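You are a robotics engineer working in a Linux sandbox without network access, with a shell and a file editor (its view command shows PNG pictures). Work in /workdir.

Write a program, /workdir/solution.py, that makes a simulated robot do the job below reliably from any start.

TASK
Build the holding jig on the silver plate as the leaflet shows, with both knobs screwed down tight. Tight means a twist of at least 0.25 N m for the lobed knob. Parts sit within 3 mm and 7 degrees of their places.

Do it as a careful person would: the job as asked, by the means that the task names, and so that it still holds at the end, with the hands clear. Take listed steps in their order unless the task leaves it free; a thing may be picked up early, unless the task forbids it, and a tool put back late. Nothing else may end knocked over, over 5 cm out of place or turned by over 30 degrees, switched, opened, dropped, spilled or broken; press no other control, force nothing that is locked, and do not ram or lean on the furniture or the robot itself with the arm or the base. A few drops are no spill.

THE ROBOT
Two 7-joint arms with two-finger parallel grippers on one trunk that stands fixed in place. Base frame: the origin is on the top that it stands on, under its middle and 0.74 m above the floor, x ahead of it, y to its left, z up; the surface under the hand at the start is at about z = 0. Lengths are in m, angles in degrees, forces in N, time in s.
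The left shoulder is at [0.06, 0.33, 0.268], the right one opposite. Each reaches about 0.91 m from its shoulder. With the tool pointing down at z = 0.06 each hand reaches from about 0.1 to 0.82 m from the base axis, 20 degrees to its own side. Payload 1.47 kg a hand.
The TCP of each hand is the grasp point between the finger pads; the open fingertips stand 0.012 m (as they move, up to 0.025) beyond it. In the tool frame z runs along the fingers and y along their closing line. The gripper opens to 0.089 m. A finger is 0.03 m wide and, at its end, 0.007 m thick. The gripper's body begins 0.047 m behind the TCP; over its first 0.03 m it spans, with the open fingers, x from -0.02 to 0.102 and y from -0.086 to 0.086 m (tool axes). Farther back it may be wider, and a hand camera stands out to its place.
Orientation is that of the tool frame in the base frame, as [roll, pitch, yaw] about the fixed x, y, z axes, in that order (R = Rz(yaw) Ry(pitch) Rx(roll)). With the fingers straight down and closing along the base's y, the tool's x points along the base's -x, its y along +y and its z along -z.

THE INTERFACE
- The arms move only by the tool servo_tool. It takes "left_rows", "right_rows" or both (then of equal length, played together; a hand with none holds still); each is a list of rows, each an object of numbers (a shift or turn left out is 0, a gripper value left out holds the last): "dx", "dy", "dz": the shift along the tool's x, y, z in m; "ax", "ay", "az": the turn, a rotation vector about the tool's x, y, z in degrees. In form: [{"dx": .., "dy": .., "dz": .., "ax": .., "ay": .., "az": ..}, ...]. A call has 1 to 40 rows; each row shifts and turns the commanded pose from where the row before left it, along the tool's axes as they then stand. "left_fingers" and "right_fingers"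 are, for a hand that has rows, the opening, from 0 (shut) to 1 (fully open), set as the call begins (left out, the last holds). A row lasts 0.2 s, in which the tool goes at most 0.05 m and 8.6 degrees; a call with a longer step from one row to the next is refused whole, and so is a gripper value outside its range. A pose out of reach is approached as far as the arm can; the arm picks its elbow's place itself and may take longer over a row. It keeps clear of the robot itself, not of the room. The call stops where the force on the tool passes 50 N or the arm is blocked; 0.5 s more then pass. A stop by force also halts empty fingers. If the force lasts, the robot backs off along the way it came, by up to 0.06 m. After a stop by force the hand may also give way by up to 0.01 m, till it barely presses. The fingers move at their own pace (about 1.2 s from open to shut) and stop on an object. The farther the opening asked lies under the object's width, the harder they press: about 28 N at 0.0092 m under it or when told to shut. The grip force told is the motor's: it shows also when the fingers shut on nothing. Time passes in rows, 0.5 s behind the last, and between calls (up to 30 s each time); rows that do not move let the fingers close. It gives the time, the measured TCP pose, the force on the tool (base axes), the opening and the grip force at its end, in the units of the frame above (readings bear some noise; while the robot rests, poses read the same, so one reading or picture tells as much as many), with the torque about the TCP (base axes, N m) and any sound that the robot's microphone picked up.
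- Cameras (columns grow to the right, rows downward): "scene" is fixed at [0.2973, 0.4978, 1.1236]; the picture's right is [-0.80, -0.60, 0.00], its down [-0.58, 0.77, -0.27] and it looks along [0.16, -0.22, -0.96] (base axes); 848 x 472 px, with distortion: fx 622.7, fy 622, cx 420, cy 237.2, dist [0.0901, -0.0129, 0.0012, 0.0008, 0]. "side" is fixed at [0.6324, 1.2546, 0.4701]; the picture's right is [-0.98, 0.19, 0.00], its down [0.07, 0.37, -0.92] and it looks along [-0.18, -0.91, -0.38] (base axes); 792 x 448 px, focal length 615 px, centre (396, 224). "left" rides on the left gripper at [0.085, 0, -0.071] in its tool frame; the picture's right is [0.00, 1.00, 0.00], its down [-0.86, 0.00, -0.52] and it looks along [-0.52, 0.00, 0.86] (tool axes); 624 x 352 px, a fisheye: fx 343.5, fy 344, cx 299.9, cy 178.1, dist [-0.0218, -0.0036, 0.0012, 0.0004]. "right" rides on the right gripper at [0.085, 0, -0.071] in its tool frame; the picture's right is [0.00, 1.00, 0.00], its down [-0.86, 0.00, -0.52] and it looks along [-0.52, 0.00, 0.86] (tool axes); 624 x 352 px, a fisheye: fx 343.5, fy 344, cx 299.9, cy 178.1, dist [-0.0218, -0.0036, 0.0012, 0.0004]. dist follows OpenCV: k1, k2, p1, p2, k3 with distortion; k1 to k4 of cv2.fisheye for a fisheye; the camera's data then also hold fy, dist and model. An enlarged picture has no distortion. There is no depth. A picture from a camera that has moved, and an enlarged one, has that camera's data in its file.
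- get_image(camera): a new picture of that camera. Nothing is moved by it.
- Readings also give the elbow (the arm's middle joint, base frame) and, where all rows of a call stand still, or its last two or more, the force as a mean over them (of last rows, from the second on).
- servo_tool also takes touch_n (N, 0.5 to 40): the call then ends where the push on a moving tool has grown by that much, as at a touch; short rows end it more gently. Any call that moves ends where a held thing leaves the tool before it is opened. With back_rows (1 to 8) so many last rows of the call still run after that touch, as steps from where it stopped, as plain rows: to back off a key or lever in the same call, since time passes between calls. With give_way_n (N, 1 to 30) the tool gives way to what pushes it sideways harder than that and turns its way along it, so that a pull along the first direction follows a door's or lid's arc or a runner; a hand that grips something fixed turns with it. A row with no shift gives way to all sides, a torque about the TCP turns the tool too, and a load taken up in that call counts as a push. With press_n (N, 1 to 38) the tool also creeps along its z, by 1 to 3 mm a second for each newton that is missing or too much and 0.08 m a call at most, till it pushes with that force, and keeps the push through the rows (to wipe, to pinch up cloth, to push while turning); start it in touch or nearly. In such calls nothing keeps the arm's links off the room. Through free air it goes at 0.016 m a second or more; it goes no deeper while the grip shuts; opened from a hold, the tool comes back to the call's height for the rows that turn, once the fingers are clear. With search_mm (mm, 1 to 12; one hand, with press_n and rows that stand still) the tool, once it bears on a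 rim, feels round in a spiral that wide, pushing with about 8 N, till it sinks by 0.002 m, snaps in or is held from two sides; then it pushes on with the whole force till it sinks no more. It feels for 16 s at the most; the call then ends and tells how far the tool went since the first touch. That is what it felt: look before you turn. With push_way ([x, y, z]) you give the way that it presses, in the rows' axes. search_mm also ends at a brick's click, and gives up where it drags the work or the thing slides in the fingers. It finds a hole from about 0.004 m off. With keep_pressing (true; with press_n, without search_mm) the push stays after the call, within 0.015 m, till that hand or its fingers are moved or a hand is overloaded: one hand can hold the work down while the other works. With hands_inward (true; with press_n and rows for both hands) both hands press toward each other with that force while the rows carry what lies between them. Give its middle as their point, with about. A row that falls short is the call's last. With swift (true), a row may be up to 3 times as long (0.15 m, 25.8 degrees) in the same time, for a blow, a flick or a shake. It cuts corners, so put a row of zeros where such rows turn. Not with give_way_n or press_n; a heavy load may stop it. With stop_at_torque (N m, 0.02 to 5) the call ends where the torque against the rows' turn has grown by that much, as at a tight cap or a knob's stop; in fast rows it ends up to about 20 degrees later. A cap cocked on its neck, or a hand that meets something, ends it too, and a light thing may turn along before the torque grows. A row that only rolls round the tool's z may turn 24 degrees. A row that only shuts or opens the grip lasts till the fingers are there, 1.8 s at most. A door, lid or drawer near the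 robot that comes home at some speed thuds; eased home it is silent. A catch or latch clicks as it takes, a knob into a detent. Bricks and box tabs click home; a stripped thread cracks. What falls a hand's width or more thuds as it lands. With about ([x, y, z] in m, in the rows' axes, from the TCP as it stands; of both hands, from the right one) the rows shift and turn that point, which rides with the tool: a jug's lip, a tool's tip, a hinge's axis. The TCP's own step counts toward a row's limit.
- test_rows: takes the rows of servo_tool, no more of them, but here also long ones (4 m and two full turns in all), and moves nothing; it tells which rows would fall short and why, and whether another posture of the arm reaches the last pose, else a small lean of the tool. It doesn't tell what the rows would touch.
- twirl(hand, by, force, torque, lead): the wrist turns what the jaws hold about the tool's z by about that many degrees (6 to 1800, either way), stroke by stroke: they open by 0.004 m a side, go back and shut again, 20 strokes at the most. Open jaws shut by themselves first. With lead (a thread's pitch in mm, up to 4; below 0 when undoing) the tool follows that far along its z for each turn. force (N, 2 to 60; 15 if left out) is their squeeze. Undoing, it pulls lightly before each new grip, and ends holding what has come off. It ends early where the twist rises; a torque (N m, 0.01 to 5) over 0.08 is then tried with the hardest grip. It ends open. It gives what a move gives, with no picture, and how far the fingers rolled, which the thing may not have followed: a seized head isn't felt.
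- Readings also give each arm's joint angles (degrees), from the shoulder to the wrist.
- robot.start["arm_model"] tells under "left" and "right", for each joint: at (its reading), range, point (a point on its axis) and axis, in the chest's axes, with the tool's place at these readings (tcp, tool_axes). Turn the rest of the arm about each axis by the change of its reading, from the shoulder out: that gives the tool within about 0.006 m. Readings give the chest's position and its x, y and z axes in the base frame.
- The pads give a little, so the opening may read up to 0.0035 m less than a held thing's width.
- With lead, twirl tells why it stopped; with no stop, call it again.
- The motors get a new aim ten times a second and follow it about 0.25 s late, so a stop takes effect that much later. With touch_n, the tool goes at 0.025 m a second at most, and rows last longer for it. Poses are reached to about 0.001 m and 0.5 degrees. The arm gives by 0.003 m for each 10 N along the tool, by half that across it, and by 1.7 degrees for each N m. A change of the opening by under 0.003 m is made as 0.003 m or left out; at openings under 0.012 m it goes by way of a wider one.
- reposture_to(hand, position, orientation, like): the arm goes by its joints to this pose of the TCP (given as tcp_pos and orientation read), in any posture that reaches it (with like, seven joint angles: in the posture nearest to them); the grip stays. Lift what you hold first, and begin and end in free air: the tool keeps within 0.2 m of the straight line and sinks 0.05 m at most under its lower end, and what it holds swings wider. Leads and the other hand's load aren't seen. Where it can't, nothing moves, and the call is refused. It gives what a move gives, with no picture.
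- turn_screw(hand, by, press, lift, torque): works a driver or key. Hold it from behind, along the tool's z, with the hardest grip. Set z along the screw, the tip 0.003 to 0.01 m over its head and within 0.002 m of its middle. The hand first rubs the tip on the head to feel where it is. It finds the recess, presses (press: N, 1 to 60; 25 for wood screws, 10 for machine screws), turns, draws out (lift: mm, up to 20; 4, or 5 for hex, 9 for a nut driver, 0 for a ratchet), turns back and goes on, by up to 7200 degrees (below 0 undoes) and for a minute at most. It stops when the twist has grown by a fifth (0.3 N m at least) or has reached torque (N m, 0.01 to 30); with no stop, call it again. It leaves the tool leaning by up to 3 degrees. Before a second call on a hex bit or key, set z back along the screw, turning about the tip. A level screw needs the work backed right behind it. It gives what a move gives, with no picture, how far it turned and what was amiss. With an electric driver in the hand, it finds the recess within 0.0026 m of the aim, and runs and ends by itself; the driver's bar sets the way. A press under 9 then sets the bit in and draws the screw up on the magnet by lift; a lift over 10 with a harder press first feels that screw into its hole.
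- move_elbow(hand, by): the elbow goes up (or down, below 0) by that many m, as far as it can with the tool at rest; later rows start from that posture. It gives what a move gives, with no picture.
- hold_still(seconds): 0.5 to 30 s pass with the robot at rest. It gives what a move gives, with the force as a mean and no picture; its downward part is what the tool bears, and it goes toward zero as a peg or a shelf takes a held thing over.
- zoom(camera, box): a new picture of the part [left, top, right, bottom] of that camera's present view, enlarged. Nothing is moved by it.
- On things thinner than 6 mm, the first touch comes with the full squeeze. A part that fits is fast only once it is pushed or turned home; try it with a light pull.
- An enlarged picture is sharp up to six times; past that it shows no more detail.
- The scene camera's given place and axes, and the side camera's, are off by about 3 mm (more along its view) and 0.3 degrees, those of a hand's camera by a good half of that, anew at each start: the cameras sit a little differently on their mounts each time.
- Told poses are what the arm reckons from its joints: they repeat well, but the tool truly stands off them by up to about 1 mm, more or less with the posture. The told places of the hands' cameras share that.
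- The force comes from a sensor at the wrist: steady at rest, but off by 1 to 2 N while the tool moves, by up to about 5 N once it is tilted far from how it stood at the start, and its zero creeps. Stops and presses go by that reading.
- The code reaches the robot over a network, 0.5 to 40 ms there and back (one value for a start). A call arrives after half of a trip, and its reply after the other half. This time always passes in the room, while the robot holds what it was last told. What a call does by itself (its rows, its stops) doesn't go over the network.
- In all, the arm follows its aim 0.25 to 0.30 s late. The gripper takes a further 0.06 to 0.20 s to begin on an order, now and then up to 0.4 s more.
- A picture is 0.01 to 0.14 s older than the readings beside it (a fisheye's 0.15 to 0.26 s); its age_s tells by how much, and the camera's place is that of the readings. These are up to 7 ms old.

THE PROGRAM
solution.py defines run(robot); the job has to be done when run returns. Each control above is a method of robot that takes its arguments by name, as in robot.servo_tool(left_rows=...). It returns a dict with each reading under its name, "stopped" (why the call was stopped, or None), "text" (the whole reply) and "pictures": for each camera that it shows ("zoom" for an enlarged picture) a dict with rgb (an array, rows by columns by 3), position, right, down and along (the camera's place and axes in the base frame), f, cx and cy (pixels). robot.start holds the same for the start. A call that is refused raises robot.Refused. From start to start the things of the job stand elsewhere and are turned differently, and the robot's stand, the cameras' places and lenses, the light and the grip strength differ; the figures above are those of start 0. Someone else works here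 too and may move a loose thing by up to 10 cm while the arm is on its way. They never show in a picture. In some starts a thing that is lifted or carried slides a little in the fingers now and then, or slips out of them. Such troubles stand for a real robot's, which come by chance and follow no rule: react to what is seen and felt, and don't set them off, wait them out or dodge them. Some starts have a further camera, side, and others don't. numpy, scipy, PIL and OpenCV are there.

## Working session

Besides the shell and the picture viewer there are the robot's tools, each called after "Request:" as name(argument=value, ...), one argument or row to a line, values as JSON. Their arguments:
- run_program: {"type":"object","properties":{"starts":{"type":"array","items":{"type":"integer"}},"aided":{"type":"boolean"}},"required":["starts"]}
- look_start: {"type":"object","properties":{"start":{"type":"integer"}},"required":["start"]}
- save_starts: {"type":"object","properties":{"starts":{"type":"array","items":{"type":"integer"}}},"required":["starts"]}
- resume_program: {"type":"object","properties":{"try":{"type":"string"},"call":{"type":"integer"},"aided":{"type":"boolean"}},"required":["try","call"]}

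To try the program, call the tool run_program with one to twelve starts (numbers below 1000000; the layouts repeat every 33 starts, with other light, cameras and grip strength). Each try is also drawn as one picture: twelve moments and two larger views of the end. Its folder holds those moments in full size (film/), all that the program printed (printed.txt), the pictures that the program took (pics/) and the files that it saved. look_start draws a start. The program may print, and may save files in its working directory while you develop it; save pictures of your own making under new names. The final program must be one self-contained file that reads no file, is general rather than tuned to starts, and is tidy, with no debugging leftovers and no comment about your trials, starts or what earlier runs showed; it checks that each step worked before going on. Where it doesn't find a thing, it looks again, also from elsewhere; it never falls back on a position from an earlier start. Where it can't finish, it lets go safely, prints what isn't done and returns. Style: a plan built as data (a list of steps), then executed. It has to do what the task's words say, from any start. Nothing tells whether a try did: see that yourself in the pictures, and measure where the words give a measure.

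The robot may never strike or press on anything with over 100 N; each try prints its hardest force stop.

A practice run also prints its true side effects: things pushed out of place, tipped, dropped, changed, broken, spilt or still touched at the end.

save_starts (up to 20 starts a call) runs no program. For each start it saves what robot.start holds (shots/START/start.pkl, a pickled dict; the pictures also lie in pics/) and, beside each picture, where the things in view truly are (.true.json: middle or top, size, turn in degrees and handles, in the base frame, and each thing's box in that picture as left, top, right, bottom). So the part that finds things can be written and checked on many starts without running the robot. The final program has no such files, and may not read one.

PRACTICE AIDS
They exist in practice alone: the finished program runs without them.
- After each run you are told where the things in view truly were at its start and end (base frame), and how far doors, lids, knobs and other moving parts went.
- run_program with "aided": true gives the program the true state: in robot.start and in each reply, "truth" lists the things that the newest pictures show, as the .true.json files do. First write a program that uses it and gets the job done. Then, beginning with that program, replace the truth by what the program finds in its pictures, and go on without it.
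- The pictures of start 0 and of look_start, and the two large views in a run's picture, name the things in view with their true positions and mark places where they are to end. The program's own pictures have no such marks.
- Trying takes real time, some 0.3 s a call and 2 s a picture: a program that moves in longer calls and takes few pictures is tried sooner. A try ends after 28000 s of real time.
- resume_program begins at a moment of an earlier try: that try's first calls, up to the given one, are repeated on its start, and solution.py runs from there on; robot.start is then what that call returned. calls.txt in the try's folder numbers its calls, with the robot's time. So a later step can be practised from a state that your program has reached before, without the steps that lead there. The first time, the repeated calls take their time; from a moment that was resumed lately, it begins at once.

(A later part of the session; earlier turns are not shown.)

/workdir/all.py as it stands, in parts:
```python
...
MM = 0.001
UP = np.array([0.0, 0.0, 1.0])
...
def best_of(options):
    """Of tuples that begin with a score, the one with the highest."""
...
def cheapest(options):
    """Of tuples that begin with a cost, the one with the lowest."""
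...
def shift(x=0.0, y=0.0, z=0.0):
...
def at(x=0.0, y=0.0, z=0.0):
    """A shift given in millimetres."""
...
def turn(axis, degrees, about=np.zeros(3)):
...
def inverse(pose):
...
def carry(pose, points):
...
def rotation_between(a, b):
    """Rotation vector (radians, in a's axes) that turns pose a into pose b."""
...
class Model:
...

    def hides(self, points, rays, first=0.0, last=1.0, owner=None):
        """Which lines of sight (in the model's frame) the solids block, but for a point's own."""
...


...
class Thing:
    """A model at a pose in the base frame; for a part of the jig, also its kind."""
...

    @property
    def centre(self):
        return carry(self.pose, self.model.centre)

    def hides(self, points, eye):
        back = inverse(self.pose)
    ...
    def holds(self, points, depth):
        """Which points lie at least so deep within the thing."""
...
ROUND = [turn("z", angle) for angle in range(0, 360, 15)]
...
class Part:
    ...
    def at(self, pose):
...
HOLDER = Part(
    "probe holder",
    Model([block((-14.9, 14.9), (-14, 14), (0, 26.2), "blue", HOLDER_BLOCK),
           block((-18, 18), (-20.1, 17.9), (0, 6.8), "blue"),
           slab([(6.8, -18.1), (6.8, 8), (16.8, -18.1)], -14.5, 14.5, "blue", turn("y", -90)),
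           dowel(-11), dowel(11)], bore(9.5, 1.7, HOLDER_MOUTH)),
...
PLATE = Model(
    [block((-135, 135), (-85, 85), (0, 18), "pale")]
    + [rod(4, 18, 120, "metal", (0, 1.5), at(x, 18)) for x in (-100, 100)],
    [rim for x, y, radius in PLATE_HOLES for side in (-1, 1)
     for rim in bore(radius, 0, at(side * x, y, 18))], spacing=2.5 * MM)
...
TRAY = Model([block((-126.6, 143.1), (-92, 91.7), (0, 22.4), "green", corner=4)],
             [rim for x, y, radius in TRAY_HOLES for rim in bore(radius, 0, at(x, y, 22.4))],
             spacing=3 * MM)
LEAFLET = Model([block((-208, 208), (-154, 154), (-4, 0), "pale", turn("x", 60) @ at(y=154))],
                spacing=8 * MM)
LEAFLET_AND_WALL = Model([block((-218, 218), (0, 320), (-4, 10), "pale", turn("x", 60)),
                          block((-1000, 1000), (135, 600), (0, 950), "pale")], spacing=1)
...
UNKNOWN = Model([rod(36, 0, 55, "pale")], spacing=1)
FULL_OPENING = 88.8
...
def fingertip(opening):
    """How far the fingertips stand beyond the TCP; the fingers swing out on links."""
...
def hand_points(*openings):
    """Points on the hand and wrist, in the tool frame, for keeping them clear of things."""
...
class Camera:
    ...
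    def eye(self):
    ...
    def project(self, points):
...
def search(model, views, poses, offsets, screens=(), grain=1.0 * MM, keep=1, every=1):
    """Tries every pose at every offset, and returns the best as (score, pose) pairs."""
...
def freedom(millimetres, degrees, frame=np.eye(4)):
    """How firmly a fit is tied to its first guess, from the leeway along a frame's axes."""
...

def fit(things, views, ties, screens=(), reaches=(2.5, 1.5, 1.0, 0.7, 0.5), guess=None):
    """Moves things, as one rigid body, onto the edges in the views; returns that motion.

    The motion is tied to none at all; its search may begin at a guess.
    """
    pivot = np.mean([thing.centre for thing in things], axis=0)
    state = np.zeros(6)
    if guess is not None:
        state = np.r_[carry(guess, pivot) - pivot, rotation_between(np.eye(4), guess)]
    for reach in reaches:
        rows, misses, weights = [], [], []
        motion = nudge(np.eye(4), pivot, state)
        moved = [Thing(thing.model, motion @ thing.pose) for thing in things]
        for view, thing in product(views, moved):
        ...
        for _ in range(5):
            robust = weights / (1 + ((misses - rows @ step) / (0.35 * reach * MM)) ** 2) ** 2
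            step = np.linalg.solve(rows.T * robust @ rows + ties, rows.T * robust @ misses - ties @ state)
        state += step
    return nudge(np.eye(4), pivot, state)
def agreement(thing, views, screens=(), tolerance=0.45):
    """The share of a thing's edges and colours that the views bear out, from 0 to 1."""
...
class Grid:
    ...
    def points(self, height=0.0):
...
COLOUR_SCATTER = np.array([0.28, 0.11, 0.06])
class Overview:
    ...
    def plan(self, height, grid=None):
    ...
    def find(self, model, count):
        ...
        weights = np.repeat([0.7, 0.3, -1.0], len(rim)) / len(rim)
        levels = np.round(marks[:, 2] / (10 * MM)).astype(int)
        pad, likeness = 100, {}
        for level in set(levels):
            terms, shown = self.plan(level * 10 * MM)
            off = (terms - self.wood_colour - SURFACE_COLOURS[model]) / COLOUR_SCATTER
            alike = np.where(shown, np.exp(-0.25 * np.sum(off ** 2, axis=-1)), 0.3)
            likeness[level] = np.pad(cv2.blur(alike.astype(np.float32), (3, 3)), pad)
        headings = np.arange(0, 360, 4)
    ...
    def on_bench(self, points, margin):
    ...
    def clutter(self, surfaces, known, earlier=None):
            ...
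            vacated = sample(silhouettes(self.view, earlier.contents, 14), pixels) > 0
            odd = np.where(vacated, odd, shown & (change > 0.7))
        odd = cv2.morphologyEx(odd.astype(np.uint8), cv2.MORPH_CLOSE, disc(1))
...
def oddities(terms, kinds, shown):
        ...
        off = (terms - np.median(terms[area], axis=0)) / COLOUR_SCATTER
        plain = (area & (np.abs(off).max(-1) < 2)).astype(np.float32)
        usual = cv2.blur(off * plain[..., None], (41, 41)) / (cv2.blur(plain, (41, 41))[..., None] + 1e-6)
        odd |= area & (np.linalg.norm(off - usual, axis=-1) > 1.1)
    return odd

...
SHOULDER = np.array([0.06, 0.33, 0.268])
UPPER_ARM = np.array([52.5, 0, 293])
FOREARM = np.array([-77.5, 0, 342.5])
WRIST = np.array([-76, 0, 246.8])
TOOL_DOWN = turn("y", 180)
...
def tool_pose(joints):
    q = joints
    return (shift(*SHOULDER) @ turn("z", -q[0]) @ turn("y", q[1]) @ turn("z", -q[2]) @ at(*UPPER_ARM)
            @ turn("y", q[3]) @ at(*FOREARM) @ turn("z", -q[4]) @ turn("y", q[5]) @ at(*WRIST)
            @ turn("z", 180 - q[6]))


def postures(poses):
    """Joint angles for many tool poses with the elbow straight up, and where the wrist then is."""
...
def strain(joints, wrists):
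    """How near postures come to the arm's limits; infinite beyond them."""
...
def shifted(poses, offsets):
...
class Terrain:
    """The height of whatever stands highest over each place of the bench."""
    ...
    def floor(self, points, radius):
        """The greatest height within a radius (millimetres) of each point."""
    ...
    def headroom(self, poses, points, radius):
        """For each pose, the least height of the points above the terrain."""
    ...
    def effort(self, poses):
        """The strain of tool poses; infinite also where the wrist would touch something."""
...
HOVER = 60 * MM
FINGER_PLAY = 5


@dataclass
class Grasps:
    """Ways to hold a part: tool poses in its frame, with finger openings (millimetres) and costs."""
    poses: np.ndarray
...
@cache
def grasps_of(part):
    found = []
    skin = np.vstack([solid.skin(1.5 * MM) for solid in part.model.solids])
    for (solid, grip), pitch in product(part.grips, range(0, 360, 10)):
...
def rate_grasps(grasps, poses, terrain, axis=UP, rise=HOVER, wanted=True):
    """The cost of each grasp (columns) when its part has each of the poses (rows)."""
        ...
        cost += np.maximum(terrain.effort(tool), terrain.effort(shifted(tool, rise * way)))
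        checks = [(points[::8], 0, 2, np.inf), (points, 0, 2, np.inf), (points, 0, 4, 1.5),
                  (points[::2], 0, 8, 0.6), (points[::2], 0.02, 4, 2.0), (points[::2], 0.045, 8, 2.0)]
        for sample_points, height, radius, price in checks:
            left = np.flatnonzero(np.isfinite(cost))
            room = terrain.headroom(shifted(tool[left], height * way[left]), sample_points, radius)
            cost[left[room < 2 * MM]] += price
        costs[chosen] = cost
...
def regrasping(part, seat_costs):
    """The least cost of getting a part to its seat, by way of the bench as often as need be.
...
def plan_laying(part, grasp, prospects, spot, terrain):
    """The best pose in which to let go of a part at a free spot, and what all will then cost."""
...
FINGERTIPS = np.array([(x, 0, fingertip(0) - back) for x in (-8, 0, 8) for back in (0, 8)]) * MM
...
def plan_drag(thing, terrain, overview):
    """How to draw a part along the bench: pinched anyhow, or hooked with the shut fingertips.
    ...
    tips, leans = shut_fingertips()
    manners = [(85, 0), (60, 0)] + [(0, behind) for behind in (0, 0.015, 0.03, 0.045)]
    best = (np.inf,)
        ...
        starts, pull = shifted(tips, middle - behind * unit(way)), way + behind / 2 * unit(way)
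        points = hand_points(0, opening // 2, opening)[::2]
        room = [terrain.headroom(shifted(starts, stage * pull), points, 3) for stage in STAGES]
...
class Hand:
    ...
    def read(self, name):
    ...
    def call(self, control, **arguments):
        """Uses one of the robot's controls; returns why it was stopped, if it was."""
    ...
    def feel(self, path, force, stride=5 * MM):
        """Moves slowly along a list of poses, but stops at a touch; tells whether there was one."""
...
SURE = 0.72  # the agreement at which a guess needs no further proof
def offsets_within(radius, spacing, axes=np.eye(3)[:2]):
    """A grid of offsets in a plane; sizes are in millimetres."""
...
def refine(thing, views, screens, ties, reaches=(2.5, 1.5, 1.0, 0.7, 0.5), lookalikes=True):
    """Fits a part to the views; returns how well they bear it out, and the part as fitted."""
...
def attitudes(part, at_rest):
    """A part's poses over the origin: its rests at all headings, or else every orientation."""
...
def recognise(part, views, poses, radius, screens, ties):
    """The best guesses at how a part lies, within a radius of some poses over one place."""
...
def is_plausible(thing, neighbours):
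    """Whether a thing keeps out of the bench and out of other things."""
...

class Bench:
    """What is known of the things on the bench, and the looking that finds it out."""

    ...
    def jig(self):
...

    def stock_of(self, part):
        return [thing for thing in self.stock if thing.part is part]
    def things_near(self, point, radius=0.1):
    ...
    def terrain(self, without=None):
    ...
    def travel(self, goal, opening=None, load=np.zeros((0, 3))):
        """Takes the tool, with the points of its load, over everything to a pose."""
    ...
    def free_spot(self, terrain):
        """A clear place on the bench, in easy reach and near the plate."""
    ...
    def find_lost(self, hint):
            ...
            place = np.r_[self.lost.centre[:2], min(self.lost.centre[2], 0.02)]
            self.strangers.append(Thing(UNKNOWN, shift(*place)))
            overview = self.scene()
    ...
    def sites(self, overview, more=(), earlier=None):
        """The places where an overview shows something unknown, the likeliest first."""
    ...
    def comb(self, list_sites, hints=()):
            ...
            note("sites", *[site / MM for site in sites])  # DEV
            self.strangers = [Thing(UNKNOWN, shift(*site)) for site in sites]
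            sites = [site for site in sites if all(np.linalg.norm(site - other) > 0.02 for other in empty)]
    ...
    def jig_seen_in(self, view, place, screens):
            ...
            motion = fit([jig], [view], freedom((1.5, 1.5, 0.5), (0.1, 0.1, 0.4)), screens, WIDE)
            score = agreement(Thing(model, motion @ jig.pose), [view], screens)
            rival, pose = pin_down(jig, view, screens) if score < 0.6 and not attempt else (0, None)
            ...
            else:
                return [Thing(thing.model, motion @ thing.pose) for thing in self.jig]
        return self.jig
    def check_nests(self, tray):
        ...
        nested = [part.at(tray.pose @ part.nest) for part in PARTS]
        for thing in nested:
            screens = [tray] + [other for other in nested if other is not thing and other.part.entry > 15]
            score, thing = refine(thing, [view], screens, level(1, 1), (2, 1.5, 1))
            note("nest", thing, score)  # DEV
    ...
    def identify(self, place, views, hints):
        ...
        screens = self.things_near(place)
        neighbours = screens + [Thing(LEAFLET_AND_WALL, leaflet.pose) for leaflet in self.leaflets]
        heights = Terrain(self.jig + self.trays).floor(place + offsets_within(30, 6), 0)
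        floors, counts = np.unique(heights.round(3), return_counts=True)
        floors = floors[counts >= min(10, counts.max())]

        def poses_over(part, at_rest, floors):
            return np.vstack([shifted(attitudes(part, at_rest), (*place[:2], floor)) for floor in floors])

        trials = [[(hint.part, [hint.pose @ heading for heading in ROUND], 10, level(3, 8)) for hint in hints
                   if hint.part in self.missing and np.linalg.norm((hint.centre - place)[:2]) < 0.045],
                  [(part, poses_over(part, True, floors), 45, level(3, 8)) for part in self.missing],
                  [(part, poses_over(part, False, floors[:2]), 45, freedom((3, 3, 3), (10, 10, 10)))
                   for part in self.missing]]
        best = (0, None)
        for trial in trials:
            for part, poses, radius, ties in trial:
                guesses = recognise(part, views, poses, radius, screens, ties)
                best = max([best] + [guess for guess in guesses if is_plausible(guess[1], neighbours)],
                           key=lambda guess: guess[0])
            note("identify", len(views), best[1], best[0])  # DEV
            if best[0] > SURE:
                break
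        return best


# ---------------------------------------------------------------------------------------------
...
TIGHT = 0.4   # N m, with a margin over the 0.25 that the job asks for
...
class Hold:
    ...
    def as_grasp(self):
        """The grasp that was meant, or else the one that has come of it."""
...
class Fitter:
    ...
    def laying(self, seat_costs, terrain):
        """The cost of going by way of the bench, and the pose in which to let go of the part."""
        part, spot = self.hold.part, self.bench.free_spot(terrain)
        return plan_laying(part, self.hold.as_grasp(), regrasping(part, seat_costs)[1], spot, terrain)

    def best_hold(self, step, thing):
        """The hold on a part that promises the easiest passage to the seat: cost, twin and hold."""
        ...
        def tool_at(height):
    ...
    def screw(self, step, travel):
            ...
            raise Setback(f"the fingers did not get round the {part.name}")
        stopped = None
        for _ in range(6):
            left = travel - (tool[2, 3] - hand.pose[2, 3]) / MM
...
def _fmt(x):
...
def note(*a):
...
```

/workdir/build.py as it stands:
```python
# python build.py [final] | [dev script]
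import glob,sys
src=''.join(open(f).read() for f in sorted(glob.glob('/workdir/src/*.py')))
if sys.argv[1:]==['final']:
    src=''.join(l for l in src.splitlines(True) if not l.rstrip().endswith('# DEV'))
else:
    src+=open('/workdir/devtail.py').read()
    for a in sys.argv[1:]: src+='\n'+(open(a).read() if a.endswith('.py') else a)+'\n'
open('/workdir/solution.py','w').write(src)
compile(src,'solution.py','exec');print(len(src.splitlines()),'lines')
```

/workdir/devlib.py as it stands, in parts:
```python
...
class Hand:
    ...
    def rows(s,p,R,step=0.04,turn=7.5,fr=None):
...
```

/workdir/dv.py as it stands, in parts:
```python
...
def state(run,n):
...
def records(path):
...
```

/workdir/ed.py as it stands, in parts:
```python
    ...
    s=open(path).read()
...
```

```bash
cd /workdir && cat > e1.py <<'EOF'
from ed import *
sub(E,'points = hand_points(0, opening // 2, opening)[::2]','points = np.vstack([hand_points(gap)[::3] for gap in range(opening, -1, -15)])')
sub(E,'manners = [(85, 0), (60, 0)]','manners = [(85, 0), (60, 0)]')
EOF
python e1.py && cat > t.py <<'EOF'
exec(open('dv.py').read())
for r in ('016_start45','016_start50','016_start52','017_start52'):
    b=state(r,9)
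    th=b.stock_of(HOLDER)[0]
    t=time.time()
    s,p,o=plan_drag(th,b.terrain(without=th),b.overview)
    print(r,_fmt(th),o,p*1000,s[:3,3]*1000,carry(s,FINGERTIPS[2])*1000,s[:3,2],s[:3,1],postures(s[None])[0],time.time()-t)
EOF
python t.py
```

```text
016_start45 probe holder[832.8 420.6 15.6 y33.2 t110.3] 85 [-67.61 -18.12   0.  ] [822.7  425.94  29.98] [833.21 419.87   8.96] [ 0.43 -0.25 -0.87] [-0.5  -0.87  0.  ] [[-10.63  61.65   0.    63.43  33.57  36.08 -64.82]] 4.211235284805298
016_start50 probe holder[837.8 429.8 17.2 y29.0 t109.9] 85 [-70.   0.   0.] [827.66 435.15  29.98] [838.17 429.08   8.96] [ 0.43 -0.25 -0.87] [-0.5  -0.87  0.  ] [[-11.44  63.52   0.    59.98  32.71  37.76 -64.32]] 4.040620565414429
016_start52 probe holder[804.5 533.1 16.4 y-169.1 t109.9] 60 [ 10.35 -38.64   0.  ] [795.79 519.01  48.31] [804.37 533.87  31.15] [ 0.35  0.61 -0.71] [ 0.87 -0.5   0.  ] [[ -7.98  57.62   0.    70.39 -62.58  38.9   98.48]] 4.271277666091919
017_start52 probe holder[804.4 533.5 16.5 y-169.1 t110.0] 60 [ 10.35 -38.64   0.  ] [795.66 519.41  48.31] [804.24 534.28  31.15] [ 0.35  0.61 -0.71] [ 0.87 -0.5   0.  ] [[ -8.02  57.6    0.    70.42 -62.6   38.86  98.48]] 3.761394500732422
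```

```bash
cd /workdir && for f in src/*.py; do awk -v f=$f 'length>100 && $0 !~ /# DEV$/ {print f":"FNR": "$0}' $f; done; grep -n "key=lambda" src/*.py
```

```text
src/a_geometry.py:244:             near = np.linalg.norm(np.cross(solid.centre - points, directions), axis=1) < solid.radius
src/b_models.py:56:         tree = KDTree(np.c_[np.c_[np.cos(longitude), np.sin(longitude)] * np.sqrt(1 - z * z)[:, None], z])
src/c_vision.py:165:         moves = np.round((view.project(centre + offsets) - view.project(centre)) * scale).astype(int)
src/c_vision.py:251:             step = np.linalg.solve(rows.T * robust @ rows + ties, rows.T * robust @ misses - ties @ state)
src/d_layout.py:40: SURFACE_COLOURS = {PLATE: (0.55, 0.40, -0.08), TRAY: (-0.2, 0.40, 0.02), LEAFLET: (0.15, 0.28, -0.06)}
src/d_layout.py:57:         self.bench = cv2.fillConvexPoly(np.zeros_like(wood), cv2.convexHull(np.c_[columns, rows]), 1)
src/d_layout.py:84:             steps = np.round(carry(turn("z", heading), marks)[:, :2] / self.grid.cell).astype(int) + pad
src/d_layout.py:86:                 score += np.float32(weight) * likeness[level][row:row + height, column:column + width]
src/d_layout.py:102:                 scores = [agreement(Thing(thing.model, motion @ thing.pose), [self.view], tolerance=2.5)
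src/d_layout.py:137:             change = np.linalg.norm((change - np.median(change[shown], 0)) / COLOUR_SCATTER, axis=-1)
src/d_layout.py:147:         return [site + (self.view.eye - site) * (1, 1, 0) * 0.02 / self.view.eye[2] for site in sites]
src/d_layout.py:157:         usual = cv2.blur(off * plain[..., None], (41, 41)) / (cv2.blur(plain, (41, 41))[..., None] + 1e-6)
src/e_planning.py:22:     return (shift(*SHOULDER) @ turn("z", -q[0]) @ turn("y", q[1]) @ turn("z", -q[2]) @ at(*UPPER_ARM)
src/e_planning.py:46:         forearm = np.c_[np.sin(slope) * np.cos(bearing), np.sin(slope) * np.sin(bearing), np.cos(slope)]
src/e_planning.py:53:     return np.degrees(np.c_[-bearing, lift, 0 * lift, slope - lift, -twist, bend, -roll]), SHOULDER + wrist
src/e_planning.py:60:     excess = np.maximum(np.maximum((values - high) / (highest - high), (values - low) / (lowest - low)), 0)
src/e_planning.py:128:         costs = np.where(wrists[:, 2] - self.floor(wrists, 70) > 0.075, strain(joints, wrists), np.inf)
src/e_planning.py:142:     """Ways to hold a part: tool poses in its frame, with finger openings (millimetres) and costs."""
src/e_planning.py:169:             for bite in (3.5, 5, 7, 9, 11.5, 15, 19, 24, 30) if len(strip) > 0.2 * len(face) else ():
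src/e_planning.py:178:                 found.append((frame @ at(x, 0, tip - fingertip(width)), round(width), round(opening), cost))
src/e_planning.py:201:                   (points[::2], 0, 8, 0.6), (points[::2], 0.02, 4, 2.0), (points[::2], 0.045, 8, 2.0)]
src/e_planning.py:243:     picks = np.array([np.where(rests == rest, picks, 100).min(1) for rest in range(len(part.rests))])
src/e_planning.py:283:             wide, close = (np.maximum(0.018 - terrain.headroom(path, points, r), 0) for r in (20, 4))
src/f_arm.py:22:         stops = np.r_[np.linspace(marks[first], stops[0], int(stops[0] - marks[first]) + 2), stops[1:]]
src/f_arm.py:70:             stopped = self.call("servo_tool", **{f"{self.side}_rows": rows[first:first + 40]}, **options)
src/g_bench.py:25:     options = [thing.part.at(pose @ motion) for motion in (np.eye(4), *thing.part.lookalikes * lookalikes)]
src/g_bench.py:74:     fitted = [refine(part.at(pose), views, screens, ties, (4, 3, 2, 1.5, 1))[1] for _, pose in guesses[:5]]
src/g_bench.py:82:     return points[:, 2].min() > -2.5 * MM and all(other.holds(core, 0).mean() < 0.25 for other in neighbours)
src/g_bench.py:119:         things = self.fixtures + [Thing(LEAFLET_AND_WALL, leaflet.pose) for leaflet in self.leaflets]
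src/g_bench.py:123:         return Terrain([thing for thing in things if thing not in (None, without)], shunned=self.shunned)
src/g_bench.py:151:             costs[(terrain.floor(places, radius) > 0) | ~self.overview.on_bench(places, radius * MM)] += price
src/g_bench.py:169:             costs = terrain.effort(tools) + 8 * np.linalg.norm(eyes - target, axis=1) + 3 * sights[:, 2]
src/g_bench.py:237:         self.strangers = nested + [Thing(UNKNOWN, shift(*site)) for site in self.sites(overview, nested)]
src/g_bench.py:247:                       key=lambda site: min(np.linalg.norm(site - thing.centre) for thing in surfaces))
src/g_bench.py:256:             sites = [site for site in sites if all(np.linalg.norm(site - other) > 0.02 for other in empty)]
src/g_bench.py:264:         self.strangers = [thing for thing in self.strangers if not self.things_near(thing.centre, 0.06)]
src/g_bench.py:275:             self.travel(shift(*place[:2], 0.17) @ turn("z", bearing + 180 + roll) @ TOOL_DOWN, FULL_OPENING)
src/g_bench.py:289:             misses = [(view.project(carry(tool @ inverse(error) @ inverse(tool), points)) - pixels)[shown]
src/g_bench.py:322:             screens = [tray] + [other for other in nested if other is not thing and other.part.entry > 15]
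src/g_bench.py:351:             return np.vstack([shifted(attitudes(part, at_rest), (*place[:2], floor)) for floor in floors])
src/g_bench.py:353:         trials = [[(hint.part, [hint.pose @ heading for heading in ROUND], 10, level(3, 8)) for hint in hints
src/g_bench.py:354:                    if hint.part in self.missing and np.linalg.norm((hint.centre - place)[:2]) < 0.045],
src/g_bench.py:355:                   [(part, poses_over(part, True, floors), 45, level(3, 8)) for part in self.missing],
src/g_bench.py:362:                 best = max([best] + [guess for guess in guesses if is_plausible(guess[1], neighbours)],
src/h_fitter.py:113:         return plan_laying(part, self.hold.as_grasp(), regrasping(part, seat_costs)[1], spot, terrain)
src/h_fitter.py:134:             options.append((min(cost, 150) + 5 * distance - 200 * in_the_way, cost, thing, twin, hold))
src/h_fitter.py:243:         tight, loose = freedom((0.6, 0.2, 0.6), (0.5, 1, 0.5), tool), freedom((3, 0.2, 3), (0.5, 5, 0.5), tool)
src/h_fitter.py:271:         hand.feel([shifted(tool, 0.025 * UP), shifted(tool, -(height + 3 * MM) * UP)], 3, stride=3 * MM)
src/h_fitter.py:309:         hand.feel([tool_at(part.entry + 15), tool_at(part.slack - 2.5)], 5, stride=(3 + part.entry / 50) * MM)
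src/h_fitter.py:360:             home, high = (refine(part.at(search(part.model, [view], poses, some, jig, 0.7 * MM)[0][1]),
src/h_fitter.py:361:                                  [view], jig, ties, lookalikes=False) for some in (heights[:2], heights))
src/h_fitter.py:377:         costs = grasps.costs + rate_grasps(grasps, poses, bench.terrain(without=knob), wanted=wanted)
src/h_fitter.py:392:             stopped = hand.call("twirl", hand=hand.side, by=degrees, torque=TIGHT if travel > 0 else 1.0,
src/a_geometry.py:33:    return max(options, key=lambda option: option[0])
src/a_geometry.py:38:    return min(options, key=lambda option: option[0])
src/d_layout.py:105:            found.append(max(options, key=lambda option: option[0]))
src/d_layout.py:107:        found.sort(key=lambda option: -option[0])
src/e_planning.py:265:    return min(options, key=lambda option: option[0])
src/e_planning.py:298:    return [*min(options, key=lambda option: option[0])[1], goal]
src/g_bench.py:27:               key=lambda option: option[0])
src/g_bench.py:73:    guesses.sort(key=lambda guess: -guess[0])
src/g_bench.py:223:                                       key=lambda site: np.linalg.norm(site - place)), place],
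src/g_bench.py:247:                      key=lambda site: min(np.linalg.norm(site - thing.centre) for thing in surfaces))
src/g_bench.py:363:                           key=lambda guess: guess[0])
src/h_fitter.py:135:        _, cost, thing, twin, hold = min(options, key=lambda option: option[0])
```

```bash
cd /workdir && cp -r src src_bak7 && cat > e1.py <<'EOF'
from ed import *
sub(A,'''            near = np.linalg.norm(np.cross(solid.centre - points, directions), axis=1) < solid.radius
            near &= ~hidden if owner is None else ~hidden & (owner != i)
''','''            misses = np.linalg.norm(np.cross(solid.centre - points, directions), axis=1)
            near = (misses < solid.radius) & ~hidden & (owner != i)
''')
sub(A,'last=1.0, owner=None):','last=1.0, owner=-1):')
sub(B,'''        tree = KDTree(np.c_[np.c_[np.cos(longitude), np.sin(longitude)] * np.sqrt(1 - z * z)[:, None], z])
''','''        radius = np.sqrt(1 - z * z)
        tree = KDTree(np.c_[radius * np.cos(longitude), radius * np.sin(longitude), z])
''')
sub(C,'''        moves = np.round((view.project(centre + offsets) - view.project(centre)) * scale).astype(int)
        moves, back = np.unique(moves, axis=0, return_inverse=True)
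''','''        moves = (view.project(centre + offsets) - view.project(centre)) * scale
        moves, back = np.unique(np.round(moves).astype(int), axis=0, return_inverse=True)
''')
sub(C,'''            robust = weights / (1 + ((misses - rows @ step) / (0.35 * reach * MM)) ** 2) ** 2
            step = np.linalg.solve(rows.T * robust @ rows + ties, rows.T * robust @ misses - ties @ state)
''','''            doubt = 1 + ((misses - rows @ step) / (0.35 * reach * MM)) ** 2
            weighted = rows.T * (weights / doubt ** 2)
            step = np.linalg.solve(weighted @ rows + ties, weighted @ misses - ties @ state)
''')
sub(C,'''def fit(things, views, ties, screens=(), reaches=(2.5, 1.5, 1.0, 0.7, 0.5), guess=None):
    """Moves things, as one rigid body, onto the edges in the views; returns that motion.

    The motion is tied to none at all; its search may begin at a guess.
    """
    pivot = np.mean([thing.centre for thing in things], axis=0)
    state = np.zeros(6)
    if guess is not None:
        state = np.r_[carry(guess, pivot) - pivot, rotation_between(np.eye(4), guess)]
''','''def fit(things, views, ties, screens=(), reaches=(2.5, 1.5, 1.0, 0.7, 0.5)):
    """Moves things, as one rigid body, onto the edges in the views; returns that motion."""
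    pivot = np.mean([thing.centre for thing in things], axis=0)
    state = np.zeros(6)
''')
sub(D,'''SURFACE_COLOURS = {PLATE: (0.55, 0.40, -0.08), TRAY: (-0.2, 0.40, 0.02), LEAFLET: (0.15, 0.28, -0.06)}
''','''# How the large things differ from the wooden top, in those terms.
SURFACE_COLOURS = {PLATE: (0.55, 0.4, -0.08), TRAY: (-0.2, 0.4, 0.02), LEAFLET: (0.15, 0.28, -0.06)}
''')
sub(D,'''        self.bench = cv2.fillConvexPoly(np.zeros_like(wood), cv2.convexHull(np.c_[columns, rows]), 1)
''','''        outline = cv2.convexHull(np.c_[columns, rows])
        self.bench = cv2.fillConvexPoly(np.zeros_like(wood), outline, 1)
''')
sub(D,'''            steps = np.round(carry(turn("z", heading), marks)[:, :2] / self.grid.cell).astype(int) + pad
            for (column, row), level, weight in zip(steps, levels, weights):
                score += np.float32(weight) * likeness[level][row:row + height, column:column + width]
''','''            steps = np.round(carry(turn("z", heading), marks)[:, :2] / self.grid.cell).astype(int)
            for (x, y), layer, weight in zip(steps + pad, layers, weights):
                score += np.float32(weight) * likeness[layer][y:y + height, x:x + width]
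''')
sub(D,'''        levels = np.round(marks[:, 2] / (10 * MM)).astype(int)
''','''        layers = np.round(marks[:, 2] / (10 * MM)).astype(int)
''')
sub(D,'''        for level in set(levels):
            terms, shown = self.plan(level * 10 * MM)
''','''        for layer in set(layers):
            terms, shown = self.plan(layer * 10 * MM)
''')
sub(D,'likeness[level] = np.pad','likeness[layer] = np.pad')
sub(D,'''                scores = [agreement(Thing(thing.model, motion @ thing.pose), [self.view], tolerance=2.5)
                          for thing in group]
                options.append(((scores[0] + np.mean(scores)) / 2, Thing(model, motion @ start)))
            found.append(max(options, key=lambda option: option[0]))
''','''                group = [thing.moved(motion) for thing in group]
                scores = [agreement(thing, [self.view], tolerance=2.5) for thing in group]
                options.append(((scores[0] + np.mean(scores)) / 2, group[0]))
            found.append(best_of(options))
''')
sub(A,'''    def hides(self, points, eye):''','''    def moved(self, motion):
        return replace(self, pose=motion @ self.pose)

    def hides(self, points, eye):''')
sub(C,'moved = [Thing(thing.model, motion @ thing.pose) for thing in things]','moved = [thing.moved(motion) for thing in things]')
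sub(G,'agreement(Thing(model, motion @ jig.pose), [view], screens)','agreement(jig.moved(motion), [view], screens)')
sub(G,'return [Thing(thing.model, motion @ thing.pose) for thing in self.jig]','return [thing.moved(motion) for thing in self.jig]')
sub(D,'''            change = np.linalg.norm((change - np.median(change[shown], 0)) / COLOUR_SCATTER, axis=-1)
''','''            change = (change - np.median(change[shown], 0)) / COLOUR_SCATTER
''')
sub(D,'shown & (change > 0.7))','shown & (np.linalg.norm(change, axis=-1) > 0.7))')
sub(D,'''        return [site + (self.view.eye - site) * (1, 1, 0) * 0.02 / self.view.eye[2] for site in sites]
''','''        eye = self.view.eye
        return [site + (eye - site) * (1, 1, 0) * 0.02 / eye[2] for site in sites]  # less parallax
''')
sub(D,'''        plain = (area & (np.abs(off).max(-1) < 2)).astype(np.float32)
        usual = cv2.blur(off * plain[..., None], (41, 41)) / (cv2.blur(plain, (41, 41))[..., None] + 1e-6)
''','''        plain = (area & (np.abs(off).max(-1) < 2)).astype(np.float32)
        share = cv2.blur(plain, (41, 41)) + 1e-6
        usual = cv2.blur(off * plain[..., None], (41, 41)) / share[..., None]
''')
sub(E,'''    q = joints
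    return (shift(*SHOULDER) @ turn("z", -q[0]) @ turn("y", q[1]) @ turn("z", -q[2]) @ at(*UPPER_ARM)
            @ turn("y", q[3]) @ at(*FOREARM) @ turn("z", -q[4]) @ turn("y", q[5]) @ at(*WRIST)
            @ turn("z", 180 - q[6]))
''','''    swing, lift, swivel, elbow, twist, bend, roll = joints
    return (shift(*SHOULDER) @ turn("z", -swing) @ turn("y", lift) @ turn("z", -swivel)
            @ at(*UPPER_ARM) @ turn("y", elbow) @ at(*FOREARM)
            @ turn("z", -twist) @ turn("y", bend) @ at(*WRIST) @ turn("z", 180 - roll))
''')
sub(E,'''        forearm = np.c_[np.sin(slope) * np.cos(bearing), np.sin(slope) * np.sin(bearing), np.cos(slope)]
''','''        run = np.sin(slope)
        forearm = np.c_[run * np.cos(bearing), run * np.sin(bearing), np.cos(slope)]
'''.replace('run','reach'))
sub(E,'''    return np.degrees(np.c_[-bearing, lift, 0 * lift, slope - lift, -twist, bend, -roll]), SHOULDER + wrist
''','''    joints = np.c_[-bearing, lift, 0 * lift, slope - lift, -twist, bend, -roll]
    return np.degrees(joints), SHOULDER + wrist
''')
sub(E,'''    excess = np.maximum(np.maximum((values - high) / (highest - high), (values - low) / (lowest - low)), 0)
''','''    excess = np.maximum((values - high) / (highest - high), (values - low) / (lowest - low)).clip(0)
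''')
sub(E,'''        costs = np.where(wrists[:, 2] - self.floor(wrists, 70) > 0.075, strain(joints, wrists), np.inf)
''','''        costs = strain(joints, wrists)
        costs[wrists[:, 2] - self.floor(wrists, 70) < 0.075] = np.inf
''')
sub(E,'"""Ways to hold a part: tool poses in its frame, with finger openings (millimetres) and costs."""','"""Ways to hold a part: tool poses in its frame, finger gaps (millimetres) and costs."""')
sub(E,'''            for bite in (3.5, 5, 7, 9, 11.5, 15, 19, 24, 30) if len(strip) > 0.2 * len(face) else ():
''','''            if len(strip) <= 0.2 * len(face):
                continue
            for bite in (3.5, 5, 7, 9, 11.5, 15, 19, 24, 30):
''')
sub(E,'''                found.append((frame @ at(x, 0, tip - fingertip(width)), round(width), round(opening), cost))
''','''                tool = frame @ at(x, 0, tip - fingertip(width))
                found.append((tool, round(width), round(opening), cost))
''')
sub(E,'''def grasps_of(part):
''','''def grasps_of(part):
    """The grasps of a part from all round; shallow and lopsided ones cost more."""
''')
sub(E,'''        checks = [(points[::8], 0, 2, np.inf), (points, 0, 2, np.inf), (points, 0, 4, 1.5),
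                  (points[::2], 0, 8, 0.6), (points[::2], 0.02, 4, 2.0), (points[::2], 0.045, 8, 2.0)]
        for sample_points, height, radius, price in checks:
            left = np.flatnonzero(np.isfinite(cost))
            room = terrain.headroom(shifted(tool[left], height * way[left]), sample_points, radius)
''','''        for every, height, radius, price in CLEARANCES:
            left = np.flatnonzero(np.isfinite(cost))
            raised = shifted(tool[left], height * MM * way[left])
            room = terrain.headroom(raised, points[::every], radius)
''')
sub(E,'''FINGER_PLAY = 5
''','''FINGER_PLAY = 5

# Every so-manieth point of the hand, raised by so much, needs so much room, or it costs so much.
CLEARANCES = [(8, 0, 2, np.inf), (1, 0, 2, np.inf), (1, 0, 4, 1.5), (2, 0, 8, 0.6),
              (2, 20, 4, 2.0), (2, 45, 8, 2.0)]
'''.replace('Every so-manieth point of the hand, raised by so much, needs so much room, or it costs so much.','Checks on a grasp: thinning of the hand\'s points, their lift, the room wanted, the cost without.'))
sub(E,'''    picks = np.array([np.where(rests == rest, picks, 100).min(1) for rest in range(len(part.rests))])
''','''    picks = np.array([np.where(rests == i, picks, 100).min(1) for i in range(len(part.rests))])
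''')
sub(E,'''    return min(options, key=lambda option: option[0])
''','''    return cheapest(options)
''')
sub(E,'''            wide, close = (np.maximum(0.018 - terrain.headroom(path, points, r), 0) for r in (20, 4))
''','''            wide, close = ((0.018 - terrain.headroom(path, points, r)).clip(0) for r in (20, 4))
''')
sub(E,'[*min(options, key=lambda option: option[0])[1], goal]','[*cheapest(options)[1], goal]')
sub(F,'''        stops = np.r_[np.linspace(marks[first], stops[0], int(stops[0] - marks[first]) + 2), stops[1:]]
        places = np.interp(np.union1d(stops, marks[last]), marks, range(len(path)))
''','''        steady = np.linspace(marks[first], stops[0], int(stops[0] - marks[first]) + 2)
        places = np.interp(np.unique([*steady, *stops[1:], marks[last]]), marks, range(len(path)))
''')
sub(F,'''            stopped = self.call("servo_tool", **{f"{self.side}_rows": rows[first:first + 40]}, **options)
''','''            options[f"{self.side}_rows"] = rows[first:first + 40]
            stopped = self.call("servo_tool", **options)
''')
sub(G,'''    options = [thing.part.at(pose @ motion) for motion in (np.eye(4), *thing.part.lookalikes * lookalikes)]
    return max(((agreement(option, views, screens), option) for option in options),
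               key=lambda option: option[0])
''','''    motions = [np.eye(4), *(thing.part.lookalikes if lookalikes else ())]
    options = [thing.part.at(pose @ motion) for motion in motions]
    return best_of((agreement(option, views, screens), option) for option in options)
''')
sub(G,'''    fitted = [refine(part.at(pose), views, screens, ties, (4, 3, 2, 1.5, 1))[1] for _, pose in guesses[:5]]
''','''    fitted = [refine(part.at(pose), views, screens, ties, (4, 3, 2, 1.5, 1))[1]
              for _, pose in guesses[:5]]
''')
sub(G,'''    return points[:, 2].min() > -2.5 * MM and all(other.holds(core, 0).mean() < 0.25 for other in neighbours)
''','''    return (points[:, 2].min() > -2.5 * MM
            and all(other.holds(core, 0).mean() < 0.25 for other in neighbours))
''')
sub(G,'''    def stock_of(self, part):''','''    @property
    def backdrop(self):
        return [Thing(LEAFLET_AND_WALL, leaflet.pose) for leaflet in self.leaflets]

    def stock_of(self, part):''')
sub(G,'''        things = self.fixtures + [Thing(LEAFLET_AND_WALL, leaflet.pose) for leaflet in self.leaflets]
''','''        things = self.fixtures + self.backdrop
''')
sub(G,'''        return Terrain([thing for thing in things if thing not in (None, without)], shunned=self.shunned)
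''','''        things = [thing for thing in things if thing not in (None, without)]
        return Terrain(things, shunned=self.shunned)
''')
sub(G,'''            costs[(terrain.floor(places, radius) > 0) | ~self.overview.on_bench(places, radius * MM)] += price
''','''            is_taken = terrain.floor(places, radius) > 0
            costs[is_taken | ~self.overview.on_bench(places, radius * MM)] += price
''')
sub(G,'''            costs = terrain.effort(tools) + 8 * np.linalg.norm(eyes - target, axis=1) + 3 * sights[:, 2]
''','''            costs = terrain.effort(tools)
            costs += 8 * np.linalg.norm(eyes - target, axis=1) + 3 * sights[:, 2]
''')
sub(G,'''        self.strangers = nested + [Thing(UNKNOWN, shift(*site)) for site in self.sites(overview, nested)]
''','''        self.strangers = nested + [stranger(site) for site in self.sites(overview, nested)]
''')
sub(G,'[Thing(UNKNOWN, shift(*site)) for site in sites]','[stranger(site) for site in sites]')
sub(G,'self.strangers.append(Thing(UNKNOWN, shift(*place)))','self.strangers.append(stranger(place))')
sub(G,'''class Bench:
''','''def stranger(place):
    return Thing(UNKNOWN, shift(*place))


def distance_to(place, others):
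    return min((np.linalg.norm(place - other) for other in others), default=np.inf)


class Bench:
''')
sub(G,'''                      key=lambda site: min(np.linalg.norm(site - thing.centre) for thing in surfaces))
''','''                      key=lambda site: distance_to(site, [thing.centre for thing in surfaces]))
''')
sub(G,'''            sites = [site for site in sites if all(np.linalg.norm(site - other) > 0.02 for other in empty)]
''','''            sites = [site for site in sites if distance_to(site, empty) > 0.02]
''')
sub(G,'''        self.strangers = [thing for thing in self.strangers if not self.things_near(thing.centre, 0.06)]
''','''        self.strangers = [thing for thing in self.strangers
                          if not self.things_near(thing.centre, 0.06)]
''')
sub(G,'''            self.travel(shift(*place[:2], 0.17) @ turn("z", bearing + 180 + roll) @ TOOL_DOWN, FULL_OPENING)
''','''            goal = shift(*place[:2], 0.17) @ turn("z", bearing + 180 + roll) @ TOOL_DOWN
            self.travel(goal, FULL_OPENING)
''')
sub(G,'''            misses = [(view.project(carry(tool @ inverse(error) @ inverse(tool), points)) - pixels)[shown]
                      * 5 / shown.sum() ** 0.5 for view, tool, pixels, shown in sightings]
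            return np.r_[np.vstack(misses).ravel(), values / leeway]
''','''            misses = []
            for view, tool, pixels, shown in sightings:
                expected = view.project(carry(tool @ inverse(error) @ inverse(tool), points))
                misses.append((expected - pixels)[shown] * 5 / shown.sum() ** 0.5)
            return np.r_[np.vstack(misses).ravel(), values / leeway]
''')
sub(G,'''        for thing in nested:
            screens = [tray] + [other for other in nested if other is not thing and other.part.entry > 15]
''','''        tall = [thing for thing in nested if thing.part.entry > 15]
        for thing in nested:
            screens = [tray] + [other for other in tall if other is not thing]
''')
between(G,'        neighbours = screens + [Thing(LEAFLET_AND_WALL',None,'''        heights = Terrain(self.jig + self.trays).floor(place + offsets_within(30, 6), 0)
        floors, counts = np.unique(heights.round(3), return_counts=True)
        spots = [(*place[:2], floor) for floor in floors[counts >= min(10, counts.max())]]

        def poses_over(spots, at_rest):
            return [(part, np.vstack([shifted(attitudes(part, at_rest), spot) for spot in spots]))
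                    for part in self.missing]

        hinted = [(hint.part, hint.pose @ ROUND) for hint in hints if hint.part in self.missing
                  and np.linalg.norm((hint.centre - place)[:2]) < 0.045]
        trials = [(hinted, 10, level(3, 8)),
                  (poses_over(spots, True), 45, level(3, 8)),
                  (poses_over(spots[:2], False), 45, freedom((3, 3, 3), (10, 10, 10)))]
        best = (0, None)
        for candidates, radius, ties in trials:
            for part, poses in candidates:
                for score, thing in recognise(part, views, poses, radius, screens, ties):
                    if score > best[0] and is_plausible(thing, screens + self.backdrop):
                        best = score, thing
            note("identify", len(views), best[1], best[0])  # DEV
            if best[0] > SURE:
                break
        return best
''')
sub(H,'''        part, spot = self.hold.part, self.bench.free_spot(terrain)
        return plan_laying(part, self.hold.as_grasp(), regrasping(part, seat_costs)[1], spot, terrain)
''','''        part, spot = self.hold.part, self.bench.free_spot(terrain)
        prospects = regrasping(part, seat_costs)[1]
        return plan_laying(part, self.hold.as_grasp(), prospects, spot, terrain)
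''')
sub(H,'''            options.append((min(cost, 150) + 5 * distance - 200 * in_the_way, cost, thing, twin, hold))
        _, cost, thing, twin, hold = min(options, key=lambda option: option[0])
''','''            rank = min(cost, 150) + 5 * distance - 200 * in_the_way
            options.append((rank, cost, thing, twin, hold))
        _, cost, thing, twin, hold = cheapest(options)
''')
sub(H,'''        tight, loose = freedom((0.6, 0.2, 0.6), (0.5, 1, 0.5), tool), freedom((3, 0.2, 3), (0.5, 5, 0.5), tool)
''','''        tight = freedom((0.6, 0.2, 0.6), (0.5, 1, 0.5), tool)
        loose = freedom((3, 0.2, 3), (0.5, 5, 0.5), tool)
''')
sub(H,'''        hand.feel([shifted(tool, 0.025 * UP), shifted(tool, -(height + 3 * MM) * UP)], 3, stride=3 * MM)
''','''        hand.feel([shifted(tool, z * UP) for z in (0.025, -height - 3 * MM)], 3, stride=3 * MM)
''')
sub(H,'''        hand.feel([tool_at(part.entry + 15), tool_at(part.slack - 2.5)], 5, stride=(3 + part.entry / 50) * MM)
''','''        descent = [tool_at(part.entry + 15), tool_at(part.slack - 2.5)]
        hand.feel(descent, 5, stride=(3 + part.entry / 50) * MM)
''')
sub(H,'''            home, high = (refine(part.at(search(part.model, [view], poses, some, jig, 0.7 * MM)[0][1]),
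                                 [view], jig, ties, lookalikes=False) for some in (heights[:2], heights))
''','''            guesses = [search(part.model, [view], poses, offsets, jig, 0.7 * MM)[0][1]
                       for offsets in (heights[:2], heights)]
            home, high = (refine(part.at(pose), [view], jig, ties, lookalikes=False)
                          for pose in guesses)
''')
sub(H,'''        costs = grasps.costs + rate_grasps(grasps, poses, bench.terrain(without=knob), wanted=wanted)
''','''        terrain = bench.terrain(without=knob)
        costs = grasps.costs + rate_grasps(grasps, poses, terrain, wanted=wanted)
''')
sub(H,'''            stopped = hand.call("twirl", hand=hand.side, by=degrees, torque=TIGHT if travel > 0 else 1.0,
                                lead=float(np.copysign(part.pitch, travel)))
''','''            stopped = hand.call("twirl", hand=hand.side, by=degrees, torque=torque, lead=lead)
''')
sub(H,'''        stopped = None
        for _ in range(6):''','''        torque, lead = (TIGHT, part.pitch) if travel > 0 else (2.5 * TIGHT, -part.pitch)
        stopped = None
        for _ in range(6):''')
EOF
python e1.py && python lint.py v; grep -n "guess=" src/*.py
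```

```text
unused local count in rod
unused local outline in slab
unused local z in slab
unused local arc in block
unused local pose in bore
unused local depth in holds
unused local solid in across
unused local best in search
unused local along in find_edges
unused local motion in fit
unused local score in find
unused local motion in locate
unused local labels in clutter
unused local eye in clutter
unused local points in plan_drag
unused local target in viewpoints
unused local distance in viewpoints
unused local slants in viewpoints
unused local pose in refine
unused local ties in recognise
unused local pose in recognise
unused local known in missing
unused local part in stock_of
unused local point in things_near
unused local radius in things_near
unused local without in terrain
unused local slants in face
unused local spots in poses_over
unused local at_rest in poses_over
unused local ties in track
unused local pad in check_hold
unused local downward in check_hold
unused local tool in lay_down
unused local poses in measure
0 long lines []
```

```bash
cd /workdir && ls runs | sed 's/_start.*//' | uniq -c | tr '\n' ' '; echo; grep -H "not where it was" runs/01[0-7]_start*/log.txt | cut -c1-150; ls runs/016_start45; python - <<'EOF'
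import json,glob
f=sorted(glob.glob('/workdir/shots/*/pics/*scene*.true.json'))[0]
d=json.load(open(f));print(f,len(d));print([ (x.get('name')) for x in (d if isinstance(d,list) else d['things'])])
EOF
```

```text
      1 002       1 003       4 004       1 005       1 006       7 007      12 008       4 009       1 010       1 011       1 012       3 013       6 014      12 015      12 016       6 017       1 sol_015.py       1 sol_016.py 
runs/015_start38/log.txt:369 #41 SETBACK rest pad the rest pad is not where it was
runs/015_start42/log.txt:331 #34 SETBACK load cell the load cell is not where it was
calls.txt
film
film.png
log.txt
moves.txt
pics
printed.txt
solution.py
state0.pkl
state1.pkl
state10.pkl
state11.pkl
state12.pkl
state13.pkl
state14.pkl
state15.pkl
state16.pkl
state17.pkl
state18.pkl
state19.pkl
state2.pkl
state3.pkl
state4.pkl
state5.pkl
state6.pkl
state7.pkl
state8.pkl
state9.pkl
views.pkl
/workdir/shots/0/pics/000_scene.true.json 2
['jig plate', 'riser block', 'load cell', 'rest pad', 'probe holder', 'touch probe', 'stop post', 'clamp tower', 'clamp arm', 'brass washer', 'riser block', 'load cell', 'rest pad', 'probe holder', 'touch probe', 'stop post']
```

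```bash
cd /workdir && cat > t.py <<'EOF'
exec(open('dv.py').read())
for run,name in (('015_start38','rest pad'),('015_start42','load cell')):
    prev=None
    for i,r in enumerate(records('runs/'+run)):
        tr=r['truth']
        if not tr or r['t']>420: continue
        tr=tr if isinstance(tr,list) else tr.get('things',tr)
        cur=[tuple(np.round(x['middle'],2)) for x in tr if x['name']==name]
        if cur: print(run,i,round(r['t']),[tuple(map(float,c)) for c in cur], r['tool'][:3,3])
EOF
python t.py 2>&1 | awk '{k=$4$5$6$7$8$9; if(k!=p)print; p=k}' | cut -c1-140 | head -70
```

```text
Traceback (most recent call last):
  File "/workdir/t.py", line 8, in <module>
    cur=[tuple(np.round(x['middle'],2)) for x in tr if x['name']==name]
                        ~^^^^^^^^^^
```

```bash
cd /workdir && cat > t.py <<'EOF'
exec(open('dv.py').read())
for run,name in (('015_start38','rest pad'),('015_start42','load cell')):
    prev=None
    for i,r in enumerate(records('runs/'+run)):
        tr=r['truth']
        if not tr or r['t']>420: continue
        tr=tr if isinstance(tr,list) else tr.get('things',tr)
        if prev is None: print(tr[0]);prev=1
        cur=[[v for k,v in x.items() if k.startswith('middle') or k.startswith('top')][0] for x in tr if x['name']==name]
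        if cur: print(run,i,round(r['t']),np.round(cur,2).tolist(), r['tool'][:3,3])
EOF
python t.py 2>&1 | cut -c1-200 | head -90
```

```text
{'name': 'jig plate', 'centre': [0.433, 0.364, 0.06], 'size': [0.27, 0.17, 0.12], 'yaw': -55.0, 'tilt': 0, 'foot_top_z': [0.0, 0.12]}
Traceback (most recent call last):
  File "/workdir/t.py", line 9, in <module>
    cur=[[v for k,v in x.items() if k.startswith('middle') or k.startswith('top')][0] for x in tr if x['name']==name]
         ~~~~~~~~~~~~~~~~~~~~~~~~~~~~~~~~~~~~~~~~~~~~~~~~~~~~~~~~~~~~~~~~~~~~~~~~~^^^
IndexError: list index out of range
```

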